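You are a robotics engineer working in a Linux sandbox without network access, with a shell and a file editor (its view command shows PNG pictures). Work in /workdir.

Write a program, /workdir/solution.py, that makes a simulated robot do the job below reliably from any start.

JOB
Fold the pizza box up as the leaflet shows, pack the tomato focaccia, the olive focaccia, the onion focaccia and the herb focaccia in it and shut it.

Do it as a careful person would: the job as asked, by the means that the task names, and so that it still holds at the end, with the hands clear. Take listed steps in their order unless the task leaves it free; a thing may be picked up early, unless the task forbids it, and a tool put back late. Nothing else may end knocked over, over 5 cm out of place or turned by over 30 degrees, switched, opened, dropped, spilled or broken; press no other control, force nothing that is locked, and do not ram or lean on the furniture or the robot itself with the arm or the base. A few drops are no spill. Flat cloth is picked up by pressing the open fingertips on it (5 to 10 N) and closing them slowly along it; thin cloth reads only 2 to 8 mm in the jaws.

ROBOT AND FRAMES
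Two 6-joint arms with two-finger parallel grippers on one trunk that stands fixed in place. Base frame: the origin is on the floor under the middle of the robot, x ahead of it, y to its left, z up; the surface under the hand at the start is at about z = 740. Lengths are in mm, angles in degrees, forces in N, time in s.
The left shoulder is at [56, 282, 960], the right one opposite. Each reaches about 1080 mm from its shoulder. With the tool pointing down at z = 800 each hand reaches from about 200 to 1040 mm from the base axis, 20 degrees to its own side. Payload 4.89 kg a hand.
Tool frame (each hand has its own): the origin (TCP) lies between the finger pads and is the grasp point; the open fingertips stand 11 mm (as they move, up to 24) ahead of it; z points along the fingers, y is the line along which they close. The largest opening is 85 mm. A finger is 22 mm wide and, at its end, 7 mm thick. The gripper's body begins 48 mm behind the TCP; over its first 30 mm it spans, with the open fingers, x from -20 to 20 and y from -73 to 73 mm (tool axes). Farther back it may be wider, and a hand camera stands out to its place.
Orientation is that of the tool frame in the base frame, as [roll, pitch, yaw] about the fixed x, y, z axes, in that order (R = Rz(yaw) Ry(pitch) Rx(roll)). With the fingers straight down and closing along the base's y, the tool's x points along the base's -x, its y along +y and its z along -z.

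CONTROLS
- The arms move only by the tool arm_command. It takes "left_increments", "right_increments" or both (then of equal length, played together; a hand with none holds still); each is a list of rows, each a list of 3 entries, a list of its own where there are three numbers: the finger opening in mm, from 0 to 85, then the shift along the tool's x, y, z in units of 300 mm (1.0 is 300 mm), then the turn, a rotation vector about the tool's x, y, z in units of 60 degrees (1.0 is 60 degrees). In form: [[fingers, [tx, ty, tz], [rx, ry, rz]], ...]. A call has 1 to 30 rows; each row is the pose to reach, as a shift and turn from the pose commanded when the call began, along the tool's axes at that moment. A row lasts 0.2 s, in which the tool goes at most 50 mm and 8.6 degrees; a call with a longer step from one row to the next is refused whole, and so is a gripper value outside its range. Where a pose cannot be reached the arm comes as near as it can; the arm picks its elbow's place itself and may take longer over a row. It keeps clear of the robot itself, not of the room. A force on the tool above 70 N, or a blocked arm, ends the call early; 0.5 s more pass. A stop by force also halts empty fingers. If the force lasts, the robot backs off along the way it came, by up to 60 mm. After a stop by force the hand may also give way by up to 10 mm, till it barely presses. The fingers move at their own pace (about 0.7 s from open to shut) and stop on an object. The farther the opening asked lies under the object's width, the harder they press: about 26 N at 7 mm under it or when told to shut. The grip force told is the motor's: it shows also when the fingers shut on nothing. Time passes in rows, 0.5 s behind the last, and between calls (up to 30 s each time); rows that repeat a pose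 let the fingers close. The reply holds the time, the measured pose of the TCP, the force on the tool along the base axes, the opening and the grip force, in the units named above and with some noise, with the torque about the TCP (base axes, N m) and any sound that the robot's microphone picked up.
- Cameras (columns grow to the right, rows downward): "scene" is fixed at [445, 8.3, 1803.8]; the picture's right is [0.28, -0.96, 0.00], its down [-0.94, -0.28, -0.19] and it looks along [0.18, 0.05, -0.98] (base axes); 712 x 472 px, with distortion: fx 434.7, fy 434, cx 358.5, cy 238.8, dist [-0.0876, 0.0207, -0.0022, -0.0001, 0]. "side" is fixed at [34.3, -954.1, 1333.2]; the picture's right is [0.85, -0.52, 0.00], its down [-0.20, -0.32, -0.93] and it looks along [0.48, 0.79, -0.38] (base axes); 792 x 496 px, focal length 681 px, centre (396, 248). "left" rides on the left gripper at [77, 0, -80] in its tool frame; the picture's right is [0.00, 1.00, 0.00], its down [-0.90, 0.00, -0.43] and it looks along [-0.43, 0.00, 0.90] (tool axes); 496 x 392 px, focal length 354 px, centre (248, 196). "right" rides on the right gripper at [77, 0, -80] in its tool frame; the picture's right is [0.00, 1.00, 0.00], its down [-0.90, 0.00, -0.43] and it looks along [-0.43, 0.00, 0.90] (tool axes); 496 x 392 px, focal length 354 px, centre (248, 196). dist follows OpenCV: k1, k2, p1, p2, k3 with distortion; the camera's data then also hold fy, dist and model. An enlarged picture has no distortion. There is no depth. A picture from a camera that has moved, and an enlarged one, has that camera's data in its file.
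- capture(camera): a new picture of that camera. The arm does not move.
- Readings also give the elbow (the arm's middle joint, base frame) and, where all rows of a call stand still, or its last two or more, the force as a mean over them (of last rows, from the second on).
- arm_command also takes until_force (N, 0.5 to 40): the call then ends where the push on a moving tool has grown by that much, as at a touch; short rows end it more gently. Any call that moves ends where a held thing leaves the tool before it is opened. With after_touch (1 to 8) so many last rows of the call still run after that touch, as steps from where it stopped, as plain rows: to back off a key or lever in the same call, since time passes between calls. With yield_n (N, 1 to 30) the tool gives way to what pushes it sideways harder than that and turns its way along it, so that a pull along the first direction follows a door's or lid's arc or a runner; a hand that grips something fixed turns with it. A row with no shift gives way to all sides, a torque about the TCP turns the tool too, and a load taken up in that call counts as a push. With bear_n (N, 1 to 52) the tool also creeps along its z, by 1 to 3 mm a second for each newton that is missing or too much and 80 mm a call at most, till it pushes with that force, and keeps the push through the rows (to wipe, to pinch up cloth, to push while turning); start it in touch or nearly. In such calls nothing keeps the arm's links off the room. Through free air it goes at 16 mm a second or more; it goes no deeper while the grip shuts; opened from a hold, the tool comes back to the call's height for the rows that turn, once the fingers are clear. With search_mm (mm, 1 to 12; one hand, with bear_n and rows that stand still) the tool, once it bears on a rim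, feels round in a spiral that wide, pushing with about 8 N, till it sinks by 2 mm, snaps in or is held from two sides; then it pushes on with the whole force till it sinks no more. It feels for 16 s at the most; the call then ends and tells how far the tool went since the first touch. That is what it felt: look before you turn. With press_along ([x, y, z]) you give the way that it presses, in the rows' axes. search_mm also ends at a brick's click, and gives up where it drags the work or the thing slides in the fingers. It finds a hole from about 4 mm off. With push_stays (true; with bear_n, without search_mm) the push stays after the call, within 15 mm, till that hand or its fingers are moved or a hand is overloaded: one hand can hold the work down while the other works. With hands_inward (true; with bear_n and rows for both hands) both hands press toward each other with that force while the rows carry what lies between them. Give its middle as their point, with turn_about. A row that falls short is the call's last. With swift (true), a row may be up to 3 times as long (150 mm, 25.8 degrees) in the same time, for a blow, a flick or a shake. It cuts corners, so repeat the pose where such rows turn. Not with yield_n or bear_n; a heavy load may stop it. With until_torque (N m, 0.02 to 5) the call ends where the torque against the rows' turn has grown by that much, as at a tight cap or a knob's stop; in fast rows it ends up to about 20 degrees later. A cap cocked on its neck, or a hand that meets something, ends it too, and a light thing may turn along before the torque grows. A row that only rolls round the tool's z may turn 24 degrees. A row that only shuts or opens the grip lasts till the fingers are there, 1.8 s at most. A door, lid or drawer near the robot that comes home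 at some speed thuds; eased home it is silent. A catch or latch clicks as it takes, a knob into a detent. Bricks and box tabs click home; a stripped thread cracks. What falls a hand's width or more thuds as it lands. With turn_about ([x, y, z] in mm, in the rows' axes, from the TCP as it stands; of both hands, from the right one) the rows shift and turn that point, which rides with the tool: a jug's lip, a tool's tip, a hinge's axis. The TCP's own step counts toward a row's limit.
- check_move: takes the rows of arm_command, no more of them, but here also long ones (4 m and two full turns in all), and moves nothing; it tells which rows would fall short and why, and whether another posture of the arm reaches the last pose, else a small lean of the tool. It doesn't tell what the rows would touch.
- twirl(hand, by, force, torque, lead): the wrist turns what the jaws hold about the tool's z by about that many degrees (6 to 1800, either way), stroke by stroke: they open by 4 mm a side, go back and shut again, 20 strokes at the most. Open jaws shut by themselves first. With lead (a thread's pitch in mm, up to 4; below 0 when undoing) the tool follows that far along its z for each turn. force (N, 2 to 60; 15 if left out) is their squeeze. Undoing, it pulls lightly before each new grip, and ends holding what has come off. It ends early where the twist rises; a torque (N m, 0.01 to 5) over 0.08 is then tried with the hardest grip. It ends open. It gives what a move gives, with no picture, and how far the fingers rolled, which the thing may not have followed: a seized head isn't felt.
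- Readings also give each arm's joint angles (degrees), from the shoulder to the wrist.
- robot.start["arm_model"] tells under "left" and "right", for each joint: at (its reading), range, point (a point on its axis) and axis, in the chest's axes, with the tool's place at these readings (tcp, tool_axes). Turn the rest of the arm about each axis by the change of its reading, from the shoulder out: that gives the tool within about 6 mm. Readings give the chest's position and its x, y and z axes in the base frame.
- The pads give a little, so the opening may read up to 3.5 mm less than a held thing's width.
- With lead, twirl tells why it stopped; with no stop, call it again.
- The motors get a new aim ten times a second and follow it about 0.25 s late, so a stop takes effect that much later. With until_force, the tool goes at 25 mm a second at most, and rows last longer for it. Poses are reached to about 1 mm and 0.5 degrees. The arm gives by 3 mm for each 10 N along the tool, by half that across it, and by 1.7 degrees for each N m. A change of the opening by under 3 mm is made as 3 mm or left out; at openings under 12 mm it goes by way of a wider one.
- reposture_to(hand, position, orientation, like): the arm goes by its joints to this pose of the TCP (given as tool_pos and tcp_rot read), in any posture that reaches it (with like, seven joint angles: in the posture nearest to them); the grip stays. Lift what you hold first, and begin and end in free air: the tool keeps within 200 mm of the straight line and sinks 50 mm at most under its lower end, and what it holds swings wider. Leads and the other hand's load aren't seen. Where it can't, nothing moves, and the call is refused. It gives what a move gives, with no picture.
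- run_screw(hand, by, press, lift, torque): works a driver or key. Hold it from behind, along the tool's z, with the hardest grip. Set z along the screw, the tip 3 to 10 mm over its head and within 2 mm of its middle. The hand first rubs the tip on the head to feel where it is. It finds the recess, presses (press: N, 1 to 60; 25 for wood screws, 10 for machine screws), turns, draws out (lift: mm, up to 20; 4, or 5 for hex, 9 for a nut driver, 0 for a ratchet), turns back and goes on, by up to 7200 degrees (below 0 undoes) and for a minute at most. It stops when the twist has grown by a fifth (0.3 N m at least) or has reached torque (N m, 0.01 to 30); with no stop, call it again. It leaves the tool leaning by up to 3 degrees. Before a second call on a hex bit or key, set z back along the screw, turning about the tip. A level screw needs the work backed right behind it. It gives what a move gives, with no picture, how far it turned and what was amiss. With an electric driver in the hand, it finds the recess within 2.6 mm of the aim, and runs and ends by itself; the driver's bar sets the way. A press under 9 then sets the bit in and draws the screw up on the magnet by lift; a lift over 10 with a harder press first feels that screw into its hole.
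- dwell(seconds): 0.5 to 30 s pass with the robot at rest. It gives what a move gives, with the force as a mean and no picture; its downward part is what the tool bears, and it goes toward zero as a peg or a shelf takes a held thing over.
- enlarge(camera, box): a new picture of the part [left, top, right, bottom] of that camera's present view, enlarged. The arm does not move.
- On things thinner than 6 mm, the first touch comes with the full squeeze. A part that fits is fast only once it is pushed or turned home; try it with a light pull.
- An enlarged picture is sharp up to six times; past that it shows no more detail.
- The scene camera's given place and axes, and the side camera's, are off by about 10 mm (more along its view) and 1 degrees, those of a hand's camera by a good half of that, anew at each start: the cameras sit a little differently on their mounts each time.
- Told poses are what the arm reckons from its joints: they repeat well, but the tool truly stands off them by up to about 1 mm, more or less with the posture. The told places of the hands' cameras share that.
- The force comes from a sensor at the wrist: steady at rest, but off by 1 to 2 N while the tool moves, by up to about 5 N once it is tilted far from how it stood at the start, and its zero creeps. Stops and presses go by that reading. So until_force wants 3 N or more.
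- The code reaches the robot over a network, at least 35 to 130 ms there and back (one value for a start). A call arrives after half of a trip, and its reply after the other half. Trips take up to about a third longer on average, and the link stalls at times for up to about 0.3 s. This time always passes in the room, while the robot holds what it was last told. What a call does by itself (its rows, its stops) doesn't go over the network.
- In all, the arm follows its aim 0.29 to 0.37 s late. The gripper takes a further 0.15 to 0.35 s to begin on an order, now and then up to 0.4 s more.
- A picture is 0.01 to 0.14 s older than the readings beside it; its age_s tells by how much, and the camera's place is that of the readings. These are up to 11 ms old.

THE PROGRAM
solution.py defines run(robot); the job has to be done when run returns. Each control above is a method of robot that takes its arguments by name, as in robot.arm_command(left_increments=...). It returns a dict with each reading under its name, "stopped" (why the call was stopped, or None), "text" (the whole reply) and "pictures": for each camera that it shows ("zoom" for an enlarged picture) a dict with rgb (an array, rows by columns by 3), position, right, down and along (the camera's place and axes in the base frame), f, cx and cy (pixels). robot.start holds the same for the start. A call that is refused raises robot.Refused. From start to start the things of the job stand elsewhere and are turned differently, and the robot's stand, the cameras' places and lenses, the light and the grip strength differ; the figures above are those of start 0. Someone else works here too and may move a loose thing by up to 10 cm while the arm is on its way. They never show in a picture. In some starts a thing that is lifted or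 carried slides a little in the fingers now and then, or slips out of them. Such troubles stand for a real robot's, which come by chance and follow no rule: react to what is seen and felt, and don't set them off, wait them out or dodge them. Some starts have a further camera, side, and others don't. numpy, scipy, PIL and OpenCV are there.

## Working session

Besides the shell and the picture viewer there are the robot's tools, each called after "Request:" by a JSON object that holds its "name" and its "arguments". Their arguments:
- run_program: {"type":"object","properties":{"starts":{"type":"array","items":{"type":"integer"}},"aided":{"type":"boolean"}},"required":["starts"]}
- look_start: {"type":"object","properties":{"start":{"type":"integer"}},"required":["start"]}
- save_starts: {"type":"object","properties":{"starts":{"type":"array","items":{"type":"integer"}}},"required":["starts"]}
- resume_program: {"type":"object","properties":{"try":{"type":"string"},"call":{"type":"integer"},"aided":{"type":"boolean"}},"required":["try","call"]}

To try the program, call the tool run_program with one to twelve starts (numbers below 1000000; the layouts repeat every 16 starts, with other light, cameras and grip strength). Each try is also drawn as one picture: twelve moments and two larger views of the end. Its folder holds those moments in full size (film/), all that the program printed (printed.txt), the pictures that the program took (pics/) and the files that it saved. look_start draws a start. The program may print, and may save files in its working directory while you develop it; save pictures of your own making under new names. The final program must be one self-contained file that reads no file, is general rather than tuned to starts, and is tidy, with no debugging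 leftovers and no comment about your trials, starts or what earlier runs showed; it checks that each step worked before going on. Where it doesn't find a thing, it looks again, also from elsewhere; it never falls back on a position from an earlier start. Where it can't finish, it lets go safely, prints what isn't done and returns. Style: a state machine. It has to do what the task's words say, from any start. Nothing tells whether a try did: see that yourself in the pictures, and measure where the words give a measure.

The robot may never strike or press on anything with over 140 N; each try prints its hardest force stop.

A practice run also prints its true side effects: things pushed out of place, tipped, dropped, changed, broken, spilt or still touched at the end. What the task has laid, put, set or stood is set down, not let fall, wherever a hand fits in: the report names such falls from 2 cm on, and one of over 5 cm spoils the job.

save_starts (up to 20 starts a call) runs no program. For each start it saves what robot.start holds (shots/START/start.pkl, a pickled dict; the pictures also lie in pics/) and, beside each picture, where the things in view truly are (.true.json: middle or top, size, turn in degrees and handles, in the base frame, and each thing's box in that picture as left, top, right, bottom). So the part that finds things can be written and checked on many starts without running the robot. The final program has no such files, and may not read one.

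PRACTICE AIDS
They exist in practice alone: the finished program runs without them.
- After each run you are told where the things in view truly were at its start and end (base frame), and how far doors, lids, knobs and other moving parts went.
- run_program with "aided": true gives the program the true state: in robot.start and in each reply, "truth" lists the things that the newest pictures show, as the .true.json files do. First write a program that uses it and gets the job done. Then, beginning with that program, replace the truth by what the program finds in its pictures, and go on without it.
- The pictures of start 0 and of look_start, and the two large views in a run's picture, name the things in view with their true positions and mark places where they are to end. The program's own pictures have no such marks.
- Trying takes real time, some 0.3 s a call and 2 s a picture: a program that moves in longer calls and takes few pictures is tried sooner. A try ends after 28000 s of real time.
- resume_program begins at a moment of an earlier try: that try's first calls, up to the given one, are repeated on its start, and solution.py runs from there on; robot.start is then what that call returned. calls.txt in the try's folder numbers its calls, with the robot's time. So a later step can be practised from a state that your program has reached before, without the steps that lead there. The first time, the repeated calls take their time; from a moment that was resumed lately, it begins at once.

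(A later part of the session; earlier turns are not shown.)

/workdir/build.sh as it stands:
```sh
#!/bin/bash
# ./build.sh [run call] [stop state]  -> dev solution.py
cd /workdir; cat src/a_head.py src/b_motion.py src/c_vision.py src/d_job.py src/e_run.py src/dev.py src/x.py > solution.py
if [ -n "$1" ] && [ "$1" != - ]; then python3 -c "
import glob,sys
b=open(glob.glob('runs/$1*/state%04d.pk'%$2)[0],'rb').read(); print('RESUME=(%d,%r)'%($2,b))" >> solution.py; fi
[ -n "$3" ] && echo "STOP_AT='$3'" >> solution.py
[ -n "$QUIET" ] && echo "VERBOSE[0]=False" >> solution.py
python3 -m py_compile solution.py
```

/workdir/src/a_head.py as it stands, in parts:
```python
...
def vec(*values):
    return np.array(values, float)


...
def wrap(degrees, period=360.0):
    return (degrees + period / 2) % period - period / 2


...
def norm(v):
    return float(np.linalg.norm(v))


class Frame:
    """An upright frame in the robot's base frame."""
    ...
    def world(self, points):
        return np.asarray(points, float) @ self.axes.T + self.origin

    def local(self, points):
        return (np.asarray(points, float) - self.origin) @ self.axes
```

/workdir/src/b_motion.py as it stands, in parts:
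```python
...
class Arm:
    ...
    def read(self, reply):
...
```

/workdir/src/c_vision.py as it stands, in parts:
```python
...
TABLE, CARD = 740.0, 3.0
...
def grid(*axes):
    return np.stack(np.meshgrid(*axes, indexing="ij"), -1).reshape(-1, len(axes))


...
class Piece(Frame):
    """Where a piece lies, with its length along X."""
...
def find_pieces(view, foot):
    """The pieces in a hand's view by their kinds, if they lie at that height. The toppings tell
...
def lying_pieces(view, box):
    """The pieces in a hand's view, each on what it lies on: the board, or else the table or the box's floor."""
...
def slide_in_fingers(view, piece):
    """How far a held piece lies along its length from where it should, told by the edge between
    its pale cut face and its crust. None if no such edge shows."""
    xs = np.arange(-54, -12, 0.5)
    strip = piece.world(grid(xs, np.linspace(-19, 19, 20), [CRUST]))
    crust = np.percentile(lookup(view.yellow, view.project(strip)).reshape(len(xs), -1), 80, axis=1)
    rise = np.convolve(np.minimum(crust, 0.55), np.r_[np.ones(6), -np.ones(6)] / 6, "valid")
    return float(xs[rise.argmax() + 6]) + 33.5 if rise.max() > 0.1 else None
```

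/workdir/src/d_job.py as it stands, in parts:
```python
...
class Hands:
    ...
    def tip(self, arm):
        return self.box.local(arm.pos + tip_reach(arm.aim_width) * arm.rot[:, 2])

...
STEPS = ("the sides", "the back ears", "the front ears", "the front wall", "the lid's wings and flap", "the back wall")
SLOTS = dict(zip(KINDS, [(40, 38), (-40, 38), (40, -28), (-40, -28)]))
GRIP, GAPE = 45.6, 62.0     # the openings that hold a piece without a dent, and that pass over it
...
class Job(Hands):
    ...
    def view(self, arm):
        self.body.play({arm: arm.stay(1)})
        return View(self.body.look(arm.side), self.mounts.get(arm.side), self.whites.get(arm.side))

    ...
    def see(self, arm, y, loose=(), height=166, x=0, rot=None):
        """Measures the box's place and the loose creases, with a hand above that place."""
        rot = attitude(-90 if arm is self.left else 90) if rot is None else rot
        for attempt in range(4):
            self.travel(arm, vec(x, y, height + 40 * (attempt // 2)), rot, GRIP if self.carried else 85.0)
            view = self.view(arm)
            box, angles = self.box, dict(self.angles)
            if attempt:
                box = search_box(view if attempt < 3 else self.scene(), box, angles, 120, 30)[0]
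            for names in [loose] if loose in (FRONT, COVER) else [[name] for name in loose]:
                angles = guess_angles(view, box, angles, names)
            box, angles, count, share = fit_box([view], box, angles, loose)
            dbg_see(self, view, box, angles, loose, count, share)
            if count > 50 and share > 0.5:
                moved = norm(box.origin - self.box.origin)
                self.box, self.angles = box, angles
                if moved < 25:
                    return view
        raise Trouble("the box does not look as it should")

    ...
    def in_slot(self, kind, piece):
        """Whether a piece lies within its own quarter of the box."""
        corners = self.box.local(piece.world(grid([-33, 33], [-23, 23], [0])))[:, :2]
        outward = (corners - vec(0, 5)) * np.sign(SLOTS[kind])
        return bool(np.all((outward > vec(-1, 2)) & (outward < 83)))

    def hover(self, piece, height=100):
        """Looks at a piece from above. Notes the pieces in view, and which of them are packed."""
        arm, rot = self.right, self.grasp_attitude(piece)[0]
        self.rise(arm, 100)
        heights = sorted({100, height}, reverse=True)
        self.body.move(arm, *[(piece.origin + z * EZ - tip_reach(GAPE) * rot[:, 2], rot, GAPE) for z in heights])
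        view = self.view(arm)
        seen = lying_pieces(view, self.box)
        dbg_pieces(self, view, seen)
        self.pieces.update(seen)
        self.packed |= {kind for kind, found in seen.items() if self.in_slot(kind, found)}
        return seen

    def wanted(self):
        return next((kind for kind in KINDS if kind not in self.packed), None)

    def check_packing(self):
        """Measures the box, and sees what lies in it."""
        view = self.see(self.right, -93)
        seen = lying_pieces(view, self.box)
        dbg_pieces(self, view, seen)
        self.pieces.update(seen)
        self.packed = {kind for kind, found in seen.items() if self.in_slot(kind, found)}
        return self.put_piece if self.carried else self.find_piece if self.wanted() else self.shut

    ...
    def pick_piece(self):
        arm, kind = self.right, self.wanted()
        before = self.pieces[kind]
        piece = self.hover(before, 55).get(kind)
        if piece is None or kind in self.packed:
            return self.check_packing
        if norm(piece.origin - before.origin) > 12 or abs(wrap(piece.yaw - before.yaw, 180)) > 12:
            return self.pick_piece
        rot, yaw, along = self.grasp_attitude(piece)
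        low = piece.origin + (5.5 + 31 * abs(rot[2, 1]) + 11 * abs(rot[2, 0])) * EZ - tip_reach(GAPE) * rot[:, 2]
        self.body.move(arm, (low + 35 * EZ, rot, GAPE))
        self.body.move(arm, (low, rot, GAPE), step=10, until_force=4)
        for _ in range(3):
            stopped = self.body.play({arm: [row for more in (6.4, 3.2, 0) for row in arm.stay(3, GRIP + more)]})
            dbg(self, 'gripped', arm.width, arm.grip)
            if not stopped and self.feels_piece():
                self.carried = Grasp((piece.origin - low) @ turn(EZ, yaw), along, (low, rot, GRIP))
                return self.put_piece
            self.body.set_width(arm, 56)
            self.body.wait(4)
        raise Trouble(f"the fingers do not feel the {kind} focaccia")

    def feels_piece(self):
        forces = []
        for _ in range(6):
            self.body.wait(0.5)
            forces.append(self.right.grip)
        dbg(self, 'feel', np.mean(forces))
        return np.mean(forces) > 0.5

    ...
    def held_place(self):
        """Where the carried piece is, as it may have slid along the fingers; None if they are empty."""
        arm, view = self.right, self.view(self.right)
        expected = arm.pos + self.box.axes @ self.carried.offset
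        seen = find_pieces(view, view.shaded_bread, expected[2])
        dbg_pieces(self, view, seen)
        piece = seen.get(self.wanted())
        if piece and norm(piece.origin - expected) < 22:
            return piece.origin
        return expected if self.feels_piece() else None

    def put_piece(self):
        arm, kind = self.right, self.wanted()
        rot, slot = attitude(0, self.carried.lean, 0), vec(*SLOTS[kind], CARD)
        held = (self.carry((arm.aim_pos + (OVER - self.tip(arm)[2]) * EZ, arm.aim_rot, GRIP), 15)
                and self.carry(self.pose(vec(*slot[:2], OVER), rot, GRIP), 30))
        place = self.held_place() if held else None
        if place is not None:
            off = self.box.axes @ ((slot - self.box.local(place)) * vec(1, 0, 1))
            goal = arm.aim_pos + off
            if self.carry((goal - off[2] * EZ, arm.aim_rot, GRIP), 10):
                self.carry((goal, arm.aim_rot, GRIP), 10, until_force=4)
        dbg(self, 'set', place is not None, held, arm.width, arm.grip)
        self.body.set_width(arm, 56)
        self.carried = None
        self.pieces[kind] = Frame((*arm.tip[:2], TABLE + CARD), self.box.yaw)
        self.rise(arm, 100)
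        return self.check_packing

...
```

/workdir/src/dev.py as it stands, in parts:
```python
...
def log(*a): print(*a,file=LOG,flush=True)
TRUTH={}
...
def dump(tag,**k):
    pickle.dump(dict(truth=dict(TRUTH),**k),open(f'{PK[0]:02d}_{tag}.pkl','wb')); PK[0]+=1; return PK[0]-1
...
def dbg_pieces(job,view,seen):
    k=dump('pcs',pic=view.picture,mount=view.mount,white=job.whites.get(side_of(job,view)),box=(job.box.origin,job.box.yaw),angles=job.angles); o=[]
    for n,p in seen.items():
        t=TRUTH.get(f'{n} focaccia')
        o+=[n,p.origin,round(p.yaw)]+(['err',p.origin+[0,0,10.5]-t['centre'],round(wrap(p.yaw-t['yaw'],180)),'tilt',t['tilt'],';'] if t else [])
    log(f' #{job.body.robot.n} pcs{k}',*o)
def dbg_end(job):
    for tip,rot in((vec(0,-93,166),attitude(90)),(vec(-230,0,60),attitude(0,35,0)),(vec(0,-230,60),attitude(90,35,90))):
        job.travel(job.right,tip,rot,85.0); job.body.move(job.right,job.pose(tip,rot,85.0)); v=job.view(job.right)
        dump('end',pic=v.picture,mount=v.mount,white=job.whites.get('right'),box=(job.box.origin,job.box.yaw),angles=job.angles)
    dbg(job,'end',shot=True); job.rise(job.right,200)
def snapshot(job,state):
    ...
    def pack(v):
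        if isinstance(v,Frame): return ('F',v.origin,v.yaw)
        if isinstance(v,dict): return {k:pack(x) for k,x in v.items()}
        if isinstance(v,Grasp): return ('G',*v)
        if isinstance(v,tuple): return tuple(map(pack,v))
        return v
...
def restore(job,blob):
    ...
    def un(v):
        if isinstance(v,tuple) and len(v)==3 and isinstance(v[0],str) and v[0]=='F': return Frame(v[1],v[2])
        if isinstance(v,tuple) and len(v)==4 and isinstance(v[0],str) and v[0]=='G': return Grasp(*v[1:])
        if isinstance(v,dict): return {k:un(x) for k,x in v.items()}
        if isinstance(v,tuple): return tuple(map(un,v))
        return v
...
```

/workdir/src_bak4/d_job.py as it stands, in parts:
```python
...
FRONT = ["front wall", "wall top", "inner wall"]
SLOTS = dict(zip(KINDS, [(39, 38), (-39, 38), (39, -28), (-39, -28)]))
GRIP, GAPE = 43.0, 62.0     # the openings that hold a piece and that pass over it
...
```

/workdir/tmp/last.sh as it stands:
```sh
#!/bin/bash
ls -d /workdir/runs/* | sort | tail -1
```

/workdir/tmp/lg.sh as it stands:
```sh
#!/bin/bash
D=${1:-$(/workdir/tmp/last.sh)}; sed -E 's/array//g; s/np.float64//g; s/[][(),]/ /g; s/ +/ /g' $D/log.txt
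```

```bash
cd /workdir && ls runs | tail -12; for s in 5 8; do echo "=== $s"; tmp/lg.sh runs/054_start$s | sed -n '/== check_packing/,$p' | cut -c1-260; done
```

```text
050_start3
050_start4
050_start6
051_start6
052_start6
053_start6
054_start0
054_start10
054_start13
054_start5
054_start7
054_start8
=== 5
== check_packing @262 t=559
 #266 see23 169 0.93 moved -0.9 -3.3 -0.3 err 0. -0.4 -0.2 | 
 #266 pcs24
== find_piece @266 t=565
 #272 pcs25 tomato 915.8 -384.3 750. 151 err -2.2 -1.3 0.5 1 tilt 0 ; olive 952.1 -312.4 750. 144 err -1.9 -1.4 0.5 0 tilt 0 ;
== pick_piece @272 t=574
 #275 pcs26 tomato 915.3 -384.1 750. 150 err -2.7 -1.1 0.5 0 tilt 0 ; olive 951.5 -311.9 750. 145 err -2.5 -0.9 0.5 1 tilt 0 ;
 #278 gripped 45.5 1.2 | | R 238.4 -457.8 12.1 F 0.8 -0.2 1.4 
 #284 feel 1.4 | | R 238.4 -457.8 12.1 F 0.8 -0.2 1.3 
== put_piece @284 t=590
 #288 pcs27 tomato 738. 117.5 807.6 177 err -2. -1.5 0.1 0 tilt 0 ;
 #290 set True True 45.5 1.4 | | R 39.9 38.1 5.1 F 0.5 0. 0.5 
== check_packing @292 t=604
 #296 see28 162 0.9 moved -0.4 -0.3 -0.0 err -0.3 -0.7 -0.3 | 
 #296 pcs29 tomato 736.8 118.7 741.5 178 err -1.2 -0.3 -1. 1 tilt 0 ;
== find_piece @296 t=609
 #299 pcs30 olive 951.8 -311.5 750. 145 err -2.2 -0.5 0.5 1 tilt 0 ; onion 1000.8 -248.3 750. 150 err -3.2 -0.3 0.5 0 tilt 0 ;
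== pick_piece @299 t=614
 #302 pcs31 olive 952.4 -312.2 750. 145 err -1.6 -1.2 0.5 1 tilt 0 ; onion 1001.2 -248.6 750. 151 err -2.8 -0.6 0.5 1 tilt 0 ;
 #305 gripped 45.5 1.1 | | R 273. -384. 12.1 F 0.4 -0.3 1.6 
 #311 feel 1.3 | | R 272.9 -384. 12.1 F 0.5 -0.6 1.8 
== put_piece @311 t=629
 #315 pcs32 olive 654.7 119.8 804.9 178 err -1.3 -1.2 0.4 0 tilt 0 ;
 #317 set True True 45.5 1.0 | | R -39.8 37.6 5.2 F 1.3 -0.5 0.6 
== check_packing @319 t=643
 #323 see33 166 0.92 moved 0.2 0.2 0.0 err -0.1 -0.5 -0.2 | 
 #323 pcs34 tomato 737. 119.3 741.5 177 err -1. 0.3 -1. 0 tilt 0 ; olive 656.9 120.8 741.5 178 err -0.1 -1.2 -1. 0 tilt 0 ;
== find_piece @323 t=648
 #326 pcs35 herb 1036.5 -176.7 750. 145 err -3.5 0.3 0.5 1 tilt 0 ; onion 1000.3 -248.3 750. 151 err -3.7 -0.3 0.5 1 tilt 0 ;
== pick_piece @326 t=654
 #329 pcs36 herb 1035.7 -176.2 750. 145 err -4.3 0.8 0.5 1 tilt 0 ; onion 999.6 -248. 750. 151 err -4.4 0. 0.5 1 tilt 0 ;
 #332 gripped 45.5 1.4 | | R 318.3 -318.7 15. F 0.5 -1. 1. 
 #338 feel 1.3 | | R 318.3 -318.7 15. F 0.7 -1.1 0.8 
== put_piece @338 t=669
 #342 pcs37 tomato 684.2 84.9 802.3 -3 err -53.8 -34.1 59.8 0 tilt 0 ; onion 724.6 54. 802.3 42 err -12.4 1. -0.2 44 tilt 0 ;
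 #344 set True True 45.5 0.8 | | R 49.1 -27.8 7.8 F -0.1 -0.9 0.7 
== check_packing @346 t=682
 #350 see38 161 0.9 moved 0.1 -0.2 -0.0 err -0. -0.7 -0.3 | 
 #350 pcs39 onion 745.2 53. 741.5 178 err -0.8 0. -1. 0 tilt 0 ; tomato 737.3 119.6 741.5 178 err -0.7 0.6 -1. 1 tilt 0 ; olive 657.2 120.7 741.5 178 err 0.2 -1.3 -1. 0 tilt 0 ;
== find_piece @350 t=687
 #353 pcs40 tomato 736.1 118.6 741.5 178 err -1.9 -0.4 -1. 1 tilt 0 ; onion 744.1 51.4 741.5 178 err -1.9 -1.6 -1. 0 tilt 0 ;
== pick_piece @353 t=691
 #356 pcs41 tomato 737. 118.7 741.5 177 err -1. -0.3 -1. 0 tilt 0 ; onion 744.6 51.3 741.5 177 err -1.4 -1.7 -1. -1 tilt 0 ;
 #359 gripped 45.5 1.4 | | R 51.4 -28.8 4. F 1.2 -0.2 1.6 
 #365 feel 1.5 | | R 51.4 -28.8 3.9 F 1.3 -0.1 1.6 
== put_piece @365 t=706
 #369 pcs42 olive 660.9 89.3 806.2 -96 err 3.9 -32.7 63.7 86 tilt 0 ; tomato 701.5 89.5 806.2 -2 err -36.5 -31.5 63.7 0 tilt 0 ; onion 732.8 52.5 806.2 16 err -1.2 0.5 -1.3 18 tilt 0 ;
 #371 set True True 45.5 0.3 | | R 41.4 -27.9 4.7 F 1.2 -0.3 0.5 
== check_packing @373 t=717
 #377 see43 162 0.9 moved -0. 0.2 -0.0 err -0. -0.5 -0.3 | 
 #377 pcs44 onion 735.4 53.5 741.5 178 err -0.6 0.5 -1. 0 tilt 0 ; olive 657.2 121.1 741.5 178 err 0.2 -0.9 -1. 0 tilt 0 ; tomato 737.3 121.1 741.5 178 err -0.7 0.1 -1. 0 tilt 0 ;
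== find_piece @377 t=722
 #380 pcs45 herb 1033.9 -175.2 750. 144 err -6.1 1.8 0.5 0 tilt 0 ;
== pick_piece @380 t=728
 #383 pcs46 herb 1034.2 -175.2 750. 145 err -5.8 1.8 0.5 1 tilt 0 ;
 #386 gripped 45.5 3.7 | | R 350.2 -244.3 23. F 0.6 -0.1 1.8 
 #392 feel 3.1 | | R 350.1 -244.4 22.8 F 0.6 -0.3 1.4 
== put_piece @392 t=744
 #396 pcs47 olive 596.1 87.6 795.1 -9 err -60.9 -34.4 52.6 -7 tilt 0 ; herb 655.9 58.5 795.1 10 err -4.1 2.5 0.6 13 tilt 10 ;
 STOP stopped in row 6 right hand : the held thing left the tool; the commanded pose is now the measured one
 #398 set True True 45.2 1.9 | | R -41.1 -27.4 15.4 F 0.6 -0.7 -0.4 
== check_packing @400 t=757
 #404 see48 163 0.91 moved -0.2 0.2 -0.0 err -0.3 -0.3 -0.3 | 
 #404 pcs49 onion 735.4 53.2 741.5 178 err -0.6 0.2 -1. 0 tilt 0 ; herb 657.7 57.2 741.5 176 err -0.3 0.2 -1. -1 tilt 0 ; tomato 737.2 121.9 741.5 178 err -0.8 0.9 -1. 0 tilt 0 ; olive 656.7 122.8 741.5 178 err -0.3 0.8 -1. 1 tilt 0 ;
== shut @404 t=762
 #411 half | nB=90 BW=90 LID=52 fB=90 | L -0.2 68.6 75.4 F 0.5 0.4 1.5 
 #414 low | LID=73 | L 0.6 59.7 54. F 0.6 0.8 1.5 R -0.5 -149.9 81.2 F 0.8 -0.4 0.6 
 #415 tucked | BW=86 LID=79 FL=104 | L 0.5 60.9 53.9 F 0.4 2.9 0.1 R -0.1 -85.6 66.2 F 0.1 -4.7 1.4 
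 #416 entered | LID=83 FL=100 | L 1.1 60.7 47.9 F 1.3 1.6 7.8 R -0. -88.2 54.4 F 0.7 -3.9 -0.3 
 #419 down | BW=88 LID=94 FL=91 | L 0.2 59.7 30.6 F 1. -2. 2.4 R -0. -159.6 110.4 F 0.5 -0.2 0.3 
== check_lid @420 t=812
 #427 see50 254 0.95 moved 0.6 -1.4 0.2 err -0.7 -0.8 -0.2 BW=86 88 LID=97 94 | FL=86
 #427 end True | |
=== 8
== check_packing @273 t=587
 #277 see24 158 0.86 moved -0.5 -3.1 -0.4 err -0.5 -0. -0.5 | fB=88
 #277 pcs25
== find_piece @277 t=593
 #283 pcs26 herb 858.5 -256.5 750. 12 err -2.5 0.5 0.5 0 tilt 0 ; onion 886.3 -331.8 750. 18 err -2.7 0.2 0.5 0 tilt 0 ;
 #286 pcs27 herb 859. -257.4 750. 11 err -2. -0.4 0.5 -1 tilt 0 ; onion 886.4 -332. 750. 18 err -2.6 -0. 0.5 0 tilt 0 ; olive 898.9 -410.5 750. 12 err -3.1 0.5 0.5 0 tilt 0 ;
 #289 pcs28 onion 886.8 -332.5 750. 18 err -2.2 -0.5 0.5 0 tilt 0 ; olive 899. -411.3 750. 11 err -3. -0.3 0.5 -1 tilt 0 ; tomato 926.8 -485.4 750. 16 err -3.2 1.6 0.5 -2 tilt 0 ;
== pick_piece @289 t=611
 #292 pcs29 olive 899.3 -412.5 750. 12 err -2.7 -1.5 0.5 0 tilt 0 ; tomato 926.6 -487.2 750. 18 err -3.4 -0.2 0.5 0 tilt 0 ;
 #295 gripped 45.5 1.2 | | R 214.3 -567.7 12. F 2.6 0.6 1.1 
 #301 feel 1.2 | | R 214.3 -567.7 12. F 2. 0.4 1.1 
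== put_piece @301 t=626
 #305 pcs30 tomato 773.6 124.7 806.2 177 err -9.4 -0.3 -0.3 0 tilt 0 ;
 #307 set True True 45.5 1.4 | | R 45.5 38.5 4.8 F 1.4 0.4 -0.1 
== check_packing @309 t=642
 #313 see31 165 0.91 moved -0.5 -0. -0.1 err -1. -0.1 -0.6 | 
 #313 pcs32 tomato 787.7 122.8 741.5 177 err -1.3 -2.2 -1. 0 tilt 0 ;
== find_piece @313 t=647
 #316 pcs33 olive 898.6 -411.6 750. 12 err -3.4 -0.6 0.5 0 tilt 0 ; onion 886.6 -333.1 750. 18 err -2.4 -1.1 0.5 0 tilt 0 ;
== pick_piece @316 t=651
 #319 pcs34 olive 897.9 -411.8 750. 12 err -4.1 -0.8 0.5 0 tilt 0 ; onion 885.7 -333.3 750. 17 err -3.3 -1.3 0.5 -1 tilt 0 ;
 #322 gripped 45.9 1.1 | | R 183.9 -493. 12. F 1.6 0.1 1.3 
 #328 feel 1.2 | | R 183.8 -492.9 12. F 1.4 0.4 0.9 
== put_piece @328 t=666
 #332 pcs35 olive 692. 129.7 807. -9 err -10. 0.7 -0.5 -6 tilt 0 ;
 #334 set True True 45.5 1.5 | | R -33.2 37.8 4.9 F 1.8 0.6 -0.1 
== check_packing @336 t=681
 #340 see36 167 0.91 moved 0.3 0.2 0.1 err -0.7 0.1 -0.6 | 
 #340 pcs37 tomato 788.2 122.7 741.5 176 err -0.8 -2.3 -1. -1 tilt 0 ; olive 709.3 130.5 741.5 171 err -0.7 2.5 -1. -6 tilt 0 ;
== find_piece @340 t=686
 #343 pcs38 olive 718.8 127.1 741.5 -97 err 8.8 -0.9 -1. 86 tilt 0 ; tomato 787. 125. 741.5 177 err -2. -0. -1. 0 tilt 0 ;
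== find_piece @343 t=691
 #346 pcs39 olive 709. 126.1 741.5 177 err -1. -1.9 -1. 0 tilt 0 ; tomato 788.4 122.9 741.5 177 err -0.6 -2.1 -1. 0 tilt 0 ;
== pick_piece @346 t=695
 #349 pcs40 olive 708.3 127.9 741.5 177 err -1.7 -0.1 -1. 0 tilt 0 ; tomato 780.9 125.2 741.5 26 err -8.1 0.2 -1. 29 tilt 0 ;
 #352 gripped 45.9 0.9 | | R -30.5 37.5 3.6 F 1.5 0.8 1. 
 #358 feel 1.2 | | R -30.5 37.5 3.6 F 1.9 0.5 0.9 
== put_piece @358 t=712
 #362 pcs41 olive 694.7 126.4 805.4 177 err -5.3 -2.6 -1.1 -1 tilt 1 ;
 #364 set True True 45.5 1.2 | | R -36.2 37.9 4.9 F 1.8 0.5 0.3 
== check_packing @366 t=724
 #370 see42 159 0.87 moved -0.2 -0.2 -0.0 err -0.9 -0.1 -0.6 | 
 #370 pcs43 tomato 787.9 122.6 741.5 177 err -1.1 -2.4 -1. 0 tilt 0 ; olive 703.5 125.9 741.5 177 err -0.5 -2.1 -1. -1 tilt 0 ;
== find_piece @370 t=729
 #373 pcs44 herb 858.8 -257.5 750. 11 err -2.2 -0.5 0.5 -1 tilt 0 ; onion 886.4 -332.4 750. 18 err -2.6 -0.4 0.5 0 tilt 0 ;
== pick_piece @373 t=733
 #376 pcs45 herb 858.4 -258.1 750. 12 err -2.6 -1.1 0.5 0 tilt 0 ; onion 885.9 -332.7 750. 18 err -3.1 -0.7 0.5 0 tilt 0 ;
 #379 gripped 45.9 1.5 | | R 167.8 -414.8 11.9 F 2.1 0.7 0.7 
 #385 feel 0.9 | | R 167.8 -414.8 11.9 F 1.8 0.7 0.8 
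== put_piece @385 t=748
 #389 pcs46 olive 706.2 102.2 804.7 -96 err 2.2 -25.8 62.2 86 tilt 0 ; tomato 745.6 102. 804.7 13 err -43.4 -23. 62.2 16 tilt 0 ; onion 768.4 58.3 804.7 25 err -10.6 -0.7 0.2 28 tilt 1 ;
 #391 set True True 45.5 0.9 | | R 46.9 -28. 4.8 F 1.7 0.6 0.1 
== check_packing @393 t=762
 #397 see47 165 0.9 moved 0.4 0.2 0.0 err -0.5 0.1 -0.6 | 
 #397 pcs48 onion 785.6 59. 741.5 177 err -0.4 0. -1. 0 tilt 0 ; tomato 788.3 124.6 741.5 177 err -0.7 -0.4 -1. 0 tilt 0 ; olive 703.7 125.6 741.5 177 err -0.3 -2.4 -1. -1 tilt 0 ;
== find_piece @397 t=767
 #400 pcs49 herb 858. -256.7 750. 12 err -3. 0.3 0.5 0 tilt 0 ;
== pick_piece @400 t=771
 #403 pcs50 herb 857.3 -257.1 750. 12 err -3.7 -0.1 0.5 0 tilt 0 ;
 #406 gripped 45.9 1.1 | | R 134.8 -340.7 12. F 2.4 0.5 1.1 
 #412 feel 1.3 | | R 134.8 -340.7 12. F 1.9 0.4 1.3 
== put_piece @412 t=786
 #416 pcs51 olive 665.2 104.2 804.6 -8 err -38.8 -23.8 62.1 -6 tilt 0 ; herb 689.1 61.5 804.6 40 err -10.9 -0.5 0.1 43 tilt 0 ;
 #418 set True True 45.5 1.2 | | R -33.8 -28.6 5.4 F 2.4 0.9 0.3 
== check_packing @420 t=799
 #424 see52 166 0.89 moved -0.3 -0.2 0.0 err -0.8 -0.1 -0.6 | 
 #424 pcs53 onion 785.7 59.1 741.5 177 err -0.3 0.1 -1. 0 tilt 0 ; herb 706.2 61.8 741.5 177 err -0.8 -0.2 -1. 0 tilt 0 ; tomato 788.3 124.7 741.5 177 err -0.7 -0.3 -1. 0 tilt 0 ; olive 704. 128.7 741.5 177 err -0. 0.7 -1. -1 tilt 0 ;
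== find_piece @424 t=804
 #427 pcs54 olive 703.2 128.8 741.5 177 err -0.8 0.8 -1. -1 tilt 0 ; herb 705.5 61.8 741.5 177 err -1.5 -0.2 -1. 0 tilt 0 ; onion 785.8 58.6 741.5 177 err -0.2 -0.4 -1. 0 tilt 0 ;
== pick_piece @427 t=809
 #430 pcs55 olive 703.4 128.9 741.5 177 err -0.6 0.9 -1. -1 tilt 0 ; herb 705.9 61.7 741.5 177 err -1.1 -0.3 -1. 0 tilt 0 ; onion 778.7 57.7 741.5 34 err -7.3 -1.3 -1. 37 tilt 0 ;
 #433 gripped 45.9 0.8 | | R -30. -28.8 3.9 F 2.1 0.1 0.5 
 #439 feel 1.0 | | R -30. -28.8 3.8 F 2.1 -0.1 0.6 
== put_piece @439 t=824
 #443 pcs56 olive 665.4 105.3 805.6 -7 err -38.6 -24.7 63.1 -5 tilt 0 ; herb 687.3 62.3 805.6 41 err -9.7 -0.7 -0.9 44 tilt 0 ;
 #445 set True True 45.5 0.9 | | R -31.2 -27.9 5.5 F 1.8 -0.2 -0.2 
== check_packing @447 t=835
 #451 see57 162 0.88 moved 0.1 0.1 -0.0 err -0.7 -0. -0.6 | 
 #451 pcs58 onion 785.7 59.1 741.5 177 err -0.3 0.1 -1. 0 tilt 0 ; herb 705.2 62.6 741.5 177 err -0.8 0.6 -1. 0 tilt 0 ; tomato 788.4 125.4 741.5 177 err -0.6 0.4 -1. 0 tilt 0 ; olive 703.8 130.3 741.5 177 err -0.2 0.3 -1. -1 tilt 0 ;
== find_piece @451 t=840
 #454 pcs59 olive 703.4 130.7 741.5 177 err -0.6 0.7 -1. -1 tilt 0 ; herb 704.7 62.9 741.5 177 err -1.3 0.9 -1. 0 tilt 0 ; onion 785.9 58.8 741.5 177 err -0.1 -0.2 -1. 0 tilt 0 ;
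== pick_piece @454 t=845
 #457 pcs60 olive 703.5 130.7 741.5 178 err -0.5 0.7 -1. 0 tilt 0 ; herb 704.8 62.7 741.5 177 err -1.2 0.7 -1. 0 tilt 0 ; onion 778.7 58. 741.5 33 err -7.3 -1. -1. 36 tilt 0 ;
 #460 gripped 45.5 1.3 | | R -31.4 -27.9 3.9 F 1.7 -0.1 0.7 
 #466 feel 1.2 | | R -31.4 -27.9 3.9 F 2. -0. 0.6 
== put_piece @466 t=860
 #470 pcs61 olive 665.8 106.4 805.6 -7 err -38.2 -25.6 63.1 -5 tilt 0 ; herb 687.7 62.3 805.6 42 err -9.3 -0.7 -0.9 44 tilt 1 ;
 #472 set True True 45.5 1.2 | | R -31.7 -28. 5.4 F 2. 0.3 -0.1 
== check_packing @474 t=871
 #478 see62 163 0.9 moved -0.2 0. 0.0 err -1. -0. -0.6 | 
 #478 pcs63 onion 785.5 58.8 741.5 177 err -0.5 -0.2 -1. 0 tilt 0 ; herb 704.6 62.8 741.5 177 err -0.4 0.8 -1. -1 tilt 0 ; tomato 787.9 125.3 741.5 178 err -1.1 0.3 -1. 1 tilt 0 ; olive 703.8 131.8 741.5 178 err -0.2 -0.2 -1. 0 tilt 0 ;
== find_piece @478 t=876
 #481 pcs64 olive 703.6 132.5 741.5 178 err -0.4 0.5 -1. 0 tilt 0 ; herb 704.2 62.7 741.5 177 err -0.8 0.7 -1. -1 tilt 0 ; onion 785.7 58.8 741.5 177 err -0.3 -0.2 -1. 0 tilt 0 ;
== pick_piece @481 t=881
 #484 pcs65 olive 703.8 132.5 741.5 178 err -0.2 0.5 -1. 0 tilt 0 ; herb 704.5 62.6 741.5 177 err -0.5 0.6 -1. -1 tilt 0 ; onion 778.9 57.9 741.5 35 err -7.1 -1.1 -1. 38 tilt 0 ;
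 #487 gripped 45.9 1.4 | | R -31.4 -28. 3.1 F 1.9 0.3 0.9 
 #493 feel 1.2 | | R -31.5 -28. 3.1 F 1.9 0.5 0.9 
== put_piece @493 t=896
 #497 pcs66 olive 665.1 106.2 805.6 -8 err -38.9 -25.8 63.1 -6 tilt 0 ; herb 684.9 62.4 805.6 38 err -11.1 0.4 0.1 41 tilt 1 ;
 STOP stopped in row 7 right hand : the held thing left the tool; the commanded pose is now the measured one
 #499 set True True 45.5 1.3 | | R -29.2 -28. 5.2 F 1.9 0.2 -0.1 
== check_packing @501 t=908
 #505 see67 161 0.88 moved 0.1 0.1 -0.0 err -0.9 0.1 -0.6 | 
 #505 pcs68 onion 785.7 58.7 741.5 177 err -0.3 -0.3 -1. 0 tilt 0 ; herb 706.4 62.7 741.5 177 err -0.6 0.7 -1. 0 tilt 0 ; tomato 788.2 124.9 741.5 177 err -0.8 -0.1 -1. 0 tilt 0 ; olive 704. 132.5 741.5 177 err -0. 0.5 -1. -1 tilt 0 ;
== find_piece @505 t=913
 #508 pcs69 herb 715.7 61.3 741.5 -54 err 8.7 -0.7 -1. -51 tilt 0 ; olive 718. 135.4 741.5 122 err 14. 3.4 -1. -56 tilt 0 ; tomato 787.3 125.5 741.5 177 err -1.7 0.5 -1. 0 tilt 0 ; onion 784.7 59. 741.5 177 err -1.3 -0. -1. 0 tilt 0 ;
== find_piece @508 t=917
 #511 pcs70 onion 786.2 58.6 741.5 177 err 0.2 -0.4 -1. 0 tilt 0 ; herb 707.1 62.8 741.5 177 err 0.1 0.8 -1. 0 tilt 0 ; tomato 788.7 125.2 741.5 178 err -0.3 0.2 -1. 1 tilt 0 ; olive 704.6 132.3 741.5 177 err 0.6 0.3 -1. -1 tilt 0 ;
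== pick_piece @511 t=923
 #514 pcs71 olive 703.9 132.6 741.5 178 err -0.1 0.6 -1. 0 tilt 0 ; herb 706.5 62.7 741.5 177 err -0.5 0.7 -1. 0 tilt 0 ; onion 778.9 57.9 741.5 37 err -7.1 -1.1 -1. 40 tilt 0 ;
 #517 gripped 45.5 1.2 | | R -29.1 -28. 3.8 F 1.3 0.8 0.9 
 #523 feel 1.4 | | R -29.1 -28. 3.8 F 1.8 0.5 1.3 
== put_piece @523 t=941
 #527 pcs72 olive 664.9 106.2 806.1 -8 err -39.1 -25.8 63.6 -6 tilt 0 ; herb 686.4 62.3 806.1 40 err -9.6 0.3 -1.4 43 tilt 0 ;
 #529 set True True 45.5 1.7 | | R -30.5 -28.1 4.9 F 1.6 1. -0.4 
== check_packing @531 t=952
 #535 see73 170 0.91 moved 0.2 -0.2 -0.1 err -0.7 -0.1 -0.7 | 
 #535 pcs74 onion 785.7 59. 741.5 177 err -0.3 -0. -1. 0 tilt 0 ; herb 705. 62.6 741.5 177 err -1. 0.6 -1. 0 tilt 0 ; tomato 788.5 124.9 741.5 177 err -0.5 -0.1 -1. 0 tilt 0 ; olive 704.1 131.7 741.5 177 err 0.1 -0.3 -1. -1 tilt 0 ;
== find_piece @535 t=958
 #538 pcs75 olive 703.6 132.1 741.5 178 err -0.4 0.1 -1. 0 tilt 0 ; herb 704.7 62.5 741.5 177 err -1.3 0.5 -1. 0 tilt 0 ; onion 786.1 58.5 741.5 177 err 0.1 -0.5 -1. 0 tilt 0 ;
== pick_piece @538 t=962
 #541 pcs76 olive 703.5 132.4 741.5 177 err -0.5 0.4 -1. -1 tilt 0 ; herb 704.9 62.4 741.5 177 err -1.1 0.4 -1. 0 tilt 0 ; onion 778.9 57.7 741.5 36 err -7.1 -1.3 -1. 39 tilt 0 ;
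 #544 gripped 45.9 0.4 | | R -31. -28.3 3.6 F 1.4 0.7 0.7 
 #550 feel 1.2 | | R -31. -28.2 3.6 F 1.6 1. 0.7 
== put_piece @550 t=977
 #554 pcs77 olive 665.7 106.3 805.5 -7 err -38.3 -25.7 63. -5 tilt 0 ; herb 688.4 62.2 805.5 39 err -9.6 0.2 -2. 42 tilt 0 ;
 #556 set True True 45.5 0.9 | | R -32.4 -28.1 4.8 F 1.6 0.6 -0.1 
== check_packing @558 t=989
 #562 see78 158 0.86 moved -0.1 0.1 0.1 err -0.9 -0. -0.6 | 
 #562 pcs79 onion 785.6 59. 741.5 177 err -0.4 -0. -1. 0 tilt 0 ; herb 703.4 62.5 741.5 177 err -0.6 0.5 -1. 0 tilt 0 ; tomato 788. 125.2 741.5 177 err -1. 0.2 -1. 0 tilt 0 ; olive 703.5 131.5 741.5 177 err -0.5 -0.5 -1. -1 tilt 0 ;
== find_piece @562 t=994
 #565 pcs80 olive 718. 135.4 741.5 122 err 14. 3.4 -1. -56 tilt 0 ; tomato 787.2 125.6 741.5 178 err -1.8 0.6 -1. 1 tilt 0 ; onion 785. 58.9 741.5 177 err -1. -0.1 -1. 0 tilt 0 ;
== shut @565 t=998
 #573 half | nB=90 BW=90 LID=52 fB=90 | L 0.2 70.2 75.6 F -1.6 -0.1 1. 
 #576 low | LID=74 | L 0.3 60.5 54.2 F -0.9 1.1 1.2 R -0.4 -149.8 80. F 0.7 0.5 -0.3 
 #577 tucked | BW=86 LID=79 FL=102 | L 0.7 61.7 55. F -0.5 3.3 1.8 R 0.2 -84.5 67.1 F -0.5 -5. -0.2 
 #578 entered | LID=82 FL=99 | L 1.1 60.8 49.1 F -0.4 2.4 8.7 R -0.4 -87.4 55.5 F 1.1 -3.5 0. 
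 #581 down | LID=86 FL=91 fW=95 | L 1.6 60.4 40.7 F -3.4 1.5 21.3 R -0.2 -159.9 110.5 F 0.6 0.1 0. 
== check_lid @582 t=1047
 #589 see81 272 0.97 moved 0.2 0.3 -0.1 err -0.7 -0.7 -0.7 BW=85 86 LID=85 83 | LID=83
 #589 end False | |
```

```bash
cd /workdir && ls runs/054_start10 | grep -v -e pkl -e '\.pk$'; for d in runs/050_* runs/054_*; do echo "== $d: $(grep -c TROUBLE $d/log.txt) troubles; states $(grep -c '^==' $d/log.txt)"; tmp/lg.sh $d | grep -E 'TROUBLE|STOP' | cut -c1-150 | sort | uniq -c | head -5;  tmp/lg.sh $d | awk '/ see[0-9]+ /{ if (sqrt($6*$6+$7*$7)>9) print "   ",$0}' | cut -c1-120; done
```

```text
calls.txt
film
film.png
log.txt
pics
printed.txt
solution.py
== runs/050_start1: 0 troubles; states 45
      1  STOP stopped in row 2 right hand : the held thing left the tool; the commanded pose is now the measured one
      1  STOP stopped in row 4 right hand : the held thing left the tool; the commanded pose is now the measured one
      1  STOP stopped in row 7 right hand : the held thing left the tool; the commanded pose is now the measured one
== runs/050_start3: 0 troubles; states 50
      1  STOP stopped in row 3 left hand : the held thing left the tool; the commanded pose is now the measured one
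      1  STOP stopped in row 3 right hand : the held thing left the tool; the commanded pose is now the measured one
      1  STOP stopped in row 5 right hand : the held thing left the tool; the commanded pose is now the measured one
      1  STOP stopped in row 6 right hand : the force on the tool changed by as much as was asked; the commanded pose now l
      3  STOP stopped in row 6 right hand : the held thing left the tool; the commanded pose is now the measured one
== runs/050_start4: 0 troubles; states 44
      1  STOP stopped in row 3 left hand : the held thing left the tool; the commanded pose is now the measured one
      1  STOP stopped in row 8 right hand : the held thing left the tool; the commanded pose is now the measured one
     #32 see2 203 0.95 moved 2.7 8.9 -0.7 err 0.7 -0. -0.2 | 
     #194 see17 290 0.97 moved 6.9 16.8 1.2 err 0.1 0.8 -0.5 | 
== runs/050_start6: 0 troubles; states 44
      1  STOP stopped in row 3 right hand : the held thing left the tool; the commanded pose is now the measured one
      1  STOP stopped in row 6 right hand : the held thing left the tool; the commanded pose is now the measured one
      1  STOP stopped in row 7 right hand : the held thing left the tool; the commanded pose is now the measured one
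== runs/054_start0: 0 troubles; states 44
      2  STOP stopped in row 3 right hand : the held thing left the tool; the commanded pose is now the measured one
      1  STOP stopped in row 7 right hand : the held thing left the tool; the commanded pose is now the measured one
== runs/054_start10: 0 troubles; states 45
      1  STOP stopped in row 3 right hand : the held thing left the tool; the commanded pose is now the measured one
      4  STOP stopped in row 7 right hand : the held thing left the tool; the commanded pose is now the measured one
     #32 see2 224 0.95 moved 9.8 17.2 -0.9 err 0.1 0.3 0.7 | 
== runs/054_start13: 0 troubles; states 46
      1  STOP stopped in row 3 left hand : the held thing left the tool; the commanded pose is now the measured one
      1  STOP stopped in row 3 right hand : the held thing left the tool; the commanded pose is now the measured one
      1  STOP stopped in row 7 right hand : the held thing left the tool; the commanded pose is now the measured one
     #216 see19 309 0.93 moved 3.4 8.8 0.7 err 0.5 -0.3 -0.2 | 
== runs/054_start5: 0 troubles; states 47
      1  STOP stopped in row 1 right hand : the held thing left the tool; the commanded pose is now the measured one
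      1  STOP stopped in row 3 left hand : the held thing left the tool; the commanded pose is now the measured one
      1  STOP stopped in row 6 right hand : the held thing left the tool; the commanded pose is now the measured one
     #33 see2 201 0.96 moved 4.8 -8.7 -3.5 err -0.2 -0. 0.5 | 
== runs/054_start7: 0 troubles; states 43
      1  STOP stopped in row 4 right hand : the held thing left the tool; the commanded pose is now the measured one
      1  STOP stopped in row 7 right hand : the held thing left the tool; the commanded pose is now the measured one
     #32 see2 210 0.94 moved 6.1 13.5 -0.2 err -1. 0.1 -0.2 | 
== runs/054_start8: 0 troubles; states 71
      1  STOP stopped in row 3 right hand : the held thing left the tool; the commanded pose is now the measured one
      1  STOP stopped in row 7 right hand : the held thing left the tool; the commanded pose is now the measured one
     #32 see2 178 0.92 moved 6. -15.8 -2.3 err -0.3 -0.7 -0.4 | 
```

```bash
cd /workdir && python3 - <<'EOF'
import re
p='src/d_job.py'; s=open(p).read()
def rep(a,b):
    global s
    assert s.count(a)==1,(s.count(a),a)
    s=s.replace(a,b)
rep("[(40, 38), (-40, 38), (40, -28), (-40, -28)]","[(39, 38), (-39, 38), (39, -28), (-39, -28)]")
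rep('''        """Whether a piece lies within its own quarter of the box."""
        corners = self.box.local(piece.world(grid([-33, 33], [-23, 23], [0])))[:, :2]
        outward = (corners - vec(0, 5)) * np.sign(SLOTS[kind])
        return bool(np.all((outward > vec(-1, 2)) & (outward < 83)))
''','''        """Whether a piece lies within its own quarter of the box, clear of where the lid's edges come down."""
        corners = self.box.local(piece.world(grid([-33, 33], [-23, 23], [0])))[:, :2]
        outward = (corners - vec(0, 5)) * np.sign(SLOTS[kind])
        return piece.exact and bool(np.all((outward > vec(-1, 2)) & (outward < 79.5)))

    def note_pieces(self, view):
        """Notes where the pieces in a view lie, and which of them are packed."""
        seen = lying_pieces(view, self.box)
        dbg_pieces(self, view, seen)
        for kind, piece in seen.items():
            known = self.pieces.get(kind)
            unmoved = known is not None and norm(piece.origin - known.origin) < (4 if piece.exact else 20)
            if not (unmoved and (kind in self.packed or known.exact and not piece.exact)):
                self.pieces[kind] = piece
                self.packed = self.packed | {kind} if self.in_slot(kind, piece) else self.packed - {kind}
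        return set(seen)
''')
rep('''        """Looks at a piece from above. Notes the pieces in view, and which of them are packed."""
''','''        """Looks at a piece from above. Tells the kinds in view."""
''')
rep('''        view = self.view(arm)
        seen = lying_pieces(view, self.box)
        dbg_pieces(self, view, seen)
        self.pieces.update(seen)
        self.packed |= {kind for kind, found in seen.items() if self.in_slot(kind, found)}
        return seen
''','''        return self.note_pieces(self.view(arm))
''')
rep('''        view = self.see(self.right, -93)
        seen = lying_pieces(view, self.box)
        dbg_pieces(self, view, seen)
        self.pieces.update(seen)
        self.packed = {kind for kind, found in seen.items() if self.in_slot(kind, found)}
        return self.put_piece''','''        seen = self.note_pieces(self.see(self.right, -93))
        self.packed &= seen
        return self.put_piece''')
rep('''        piece = self.hover(before, 55).get(kind)
        if piece is None or kind in self.packed:
            return self.check_packing
        if norm(piece.origin - before.origin) > 12 or abs(wrap(piece.yaw - before.yaw, 180)) > 12:
            return self.pick_piece
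''','''        if kind not in self.hover(before, 55) or kind in self.packed:
            return self.check_packing
        piece = self.pieces[kind]
        if norm(piece.origin - before.origin) > 12 or abs(wrap(piece.yaw - before.yaw, 180)) > 12:
            return self.pick_piece
''')
rep('''        seen = find_pieces(view, view.shaded_bread, expected[2])
        dbg_pieces(self, view, seen)
        piece = seen.get(self.wanted())
        if piece and norm(piece.origin - expected) < 22:
            return piece.origin
        return expected if self.feels_piece() else None
''','''        slide = slide_in_fingers(view, Frame(expected, self.box.yaw))
        dbg_held(self, view, expected, slide)
        if slide is not None:
            return expected + slide * self.box.axes[:, 0]
        return expected if self.feels_piece() else None
''')
rep('''self.pieces[kind] = Frame((*arm.tip[:2], TABLE + CARD), self.box.yaw)''','''self.pieces[kind] = Piece((*arm.tip[:2], TABLE + CARD), self.box.yaw)''')
open(p,'w').write(s)
p='src/dev.py'; s=open(p).read()
rep('''def dbg_end(job):''','''def dbg_held(job,view,expected,slide):
    k=dump('held',pic=view.picture,mount=view.mount,white=job.whites.get('right'),box=(job.box.origin,job.box.yaw),angles=job.angles,expected=expected)
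    t=TRUTH.get(f'{job.wanted()} focaccia')
    log(f' #{job.body.robot.n} held{k}',job.wanted(),'slide',None if slide is None else round(slide,1),*(['true',job.box.axes.T@(np.array(t['centre'])-[0,0,10.5]-expected),'tilt',t['tilt']] if t and job.body.robot.aided else []))
def dbg_end(job):''')
rep("o+=[n,p.origin,round(p.yaw)]","o+=[n+'~'*(not p.exact),p.origin,round(p.yaw)]")
rep("        if isinstance(v,Frame): return ('F',v.origin,v.yaw)","        if isinstance(v,Piece): return ('P',v.origin,v.yaw,v.exact)\n        if isinstance(v,Frame): return ('F',v.origin,v.yaw)")
rep("        if isinstance(v,tuple) and len(v)==4 and isinstance(v[0],str) and v[0]=='G'","        if isinstance(v,tuple) and len(v)==4 and isinstance(v[0],str) and v[0]=='P': return Piece(*v[1:])\n        if isinstance(v,tuple) and len(v)==4 and isinstance(v[0],str) and v[0]=='G'")
open(p,'w').write(s)
p='src/c_vision.py'; s=open(p).read()
rep("+ 33.5 if","+ 34.0 if")
open(p,'w').write(s)
EOF
grep -n "def places_to_look" -A 24 src/d_job.py; tmp/lg.sh runs/054_start10 | sed -n '/== check_packing/,$p' | grep -E 'STOP|set|==|see|down|tucked|entered' | cut -c1-170 | tail -32
```

```text
615:    def places_to_look(self, kind):
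616-        """Where a piece was last, then wherever the scene camera shows bread, and last the box."""
617-        if kind in self.pieces:
618-            yield self.pieces.pop(kind)
619-        self.park(self.right)
620-        view = self.scene()
621-        blobs = [blob for blob in blobs_on_table(view, view.bread, TABLE + BOARD + CRUST, self.edge) if len(blob) > 40]
622-        for blob in sorted(blobs, key=lambda blob: blob[:, 0].mean()):
623-            if self.gaps(self.box, blob).mean() > 0:
624-                yield Frame((*blob.mean(0)[:2], TABLE + BOARD), 0)
625-        yield self.box
626-
627-    def find_piece(self):
628-        kind = self.wanted()
629-        for place in self.places_to_look(kind):
630-            if kind in self.hover(place):
631-                return self.pick_piece if kind not in self.packed else self.find_piece if self.wanted() else self.shut
632-        raise Trouble(f"the {kind} focaccia is not to be seen")
633-
634-    def pick_piece(self):
635-        arm, kind = self.right, self.wanted()
636-        before = self.pieces[kind]
637-        if kind not in self.hover(before, 55) or kind in self.packed:
638-            return self.check_packing
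639-        piece = self.pieces[kind]
== pick_piece @289 t=607
== put_piece @301 t=622
 #307 set True True 45.6 1.3 | | R 39.5 38.6 6.9 F -1.2 2.7 2.7 
== check_packing @309 t=636
 #313 see32 195 0.95 moved -0. -0.2 0.1 err 0.2 -0.4 0.7 | 
== find_piece @313 t=641
== pick_piece @316 t=645
== put_piece @328 t=659
 STOP stopped in row 7 right hand : the held thing left the tool; the commanded pose is now the measured one
 #334 set True True 45.6 0.8 | | R -34.1 38.3 8.4 F -1.4 2.7 1.9 
== check_packing @336 t=673
 #340 see37 192 0.92 moved -0.1 0.3 -0.1 err 0.2 -0.1 0.7 | 
== find_piece @340 t=678
== pick_piece @343 t=682
== put_piece @355 t=696
 STOP stopped in row 7 right hand : the held thing left the tool; the commanded pose is now the measured one
 #361 set True True 45.6 1.3 | | R 43.4 -27.4 8. F -1.6 2.5 3.2 
== check_packing @363 t=709
 #367 see42 188 0.91 moved -0.1 0.1 -0.0 err 0.1 0. 0.7 | 
== find_piece @367 t=714
== pick_piece @370 t=718
== put_piece @382 t=733
 STOP stopped in row 7 right hand : the held thing left the tool; the commanded pose is now the measured one
 #388 set True True 45.9 2.5 | | R -41.4 -27.3 7.4 F -1. 3.1 4.1 
== check_packing @390 t=746
 #394 see47 180 0.88 moved 0.1 -0. -0.0 err 0.2 0. 0.6 | 
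== shut @394 t=751
 #405 tucked | LID=75 FL=100 | L 1.2 62.7 54.5 F 1.7 2.3 1.2 R 0. -85.4 66.7 F 0.1 -3.8 0.6 
 #406 entered | LID=77 | L 1. 61.5 48.8 F 0.2 3.5 9.5 R 0.3 -88.3 54.4 F -0.3 -2.5 0. 
 #409 down | LID=91 FL=96 | L 0. 59.8 31. F 1.2 -1.3 3.2 R 0.2 -159.3 110.6 F 0. 1. 0.4 
== check_lid @410 t=800
 #417 see49 269 0.96 moved -0.3 0.4 0.4 err -0.1 0.4 0.0 BW=89 90 LID=96 91 | FL=89
```

```bash
cd /workdir && QUIET=1 ./build.sh && python3 -m pyflakes solution.py 2>/dev/null | head
```

```text
(no output)
```

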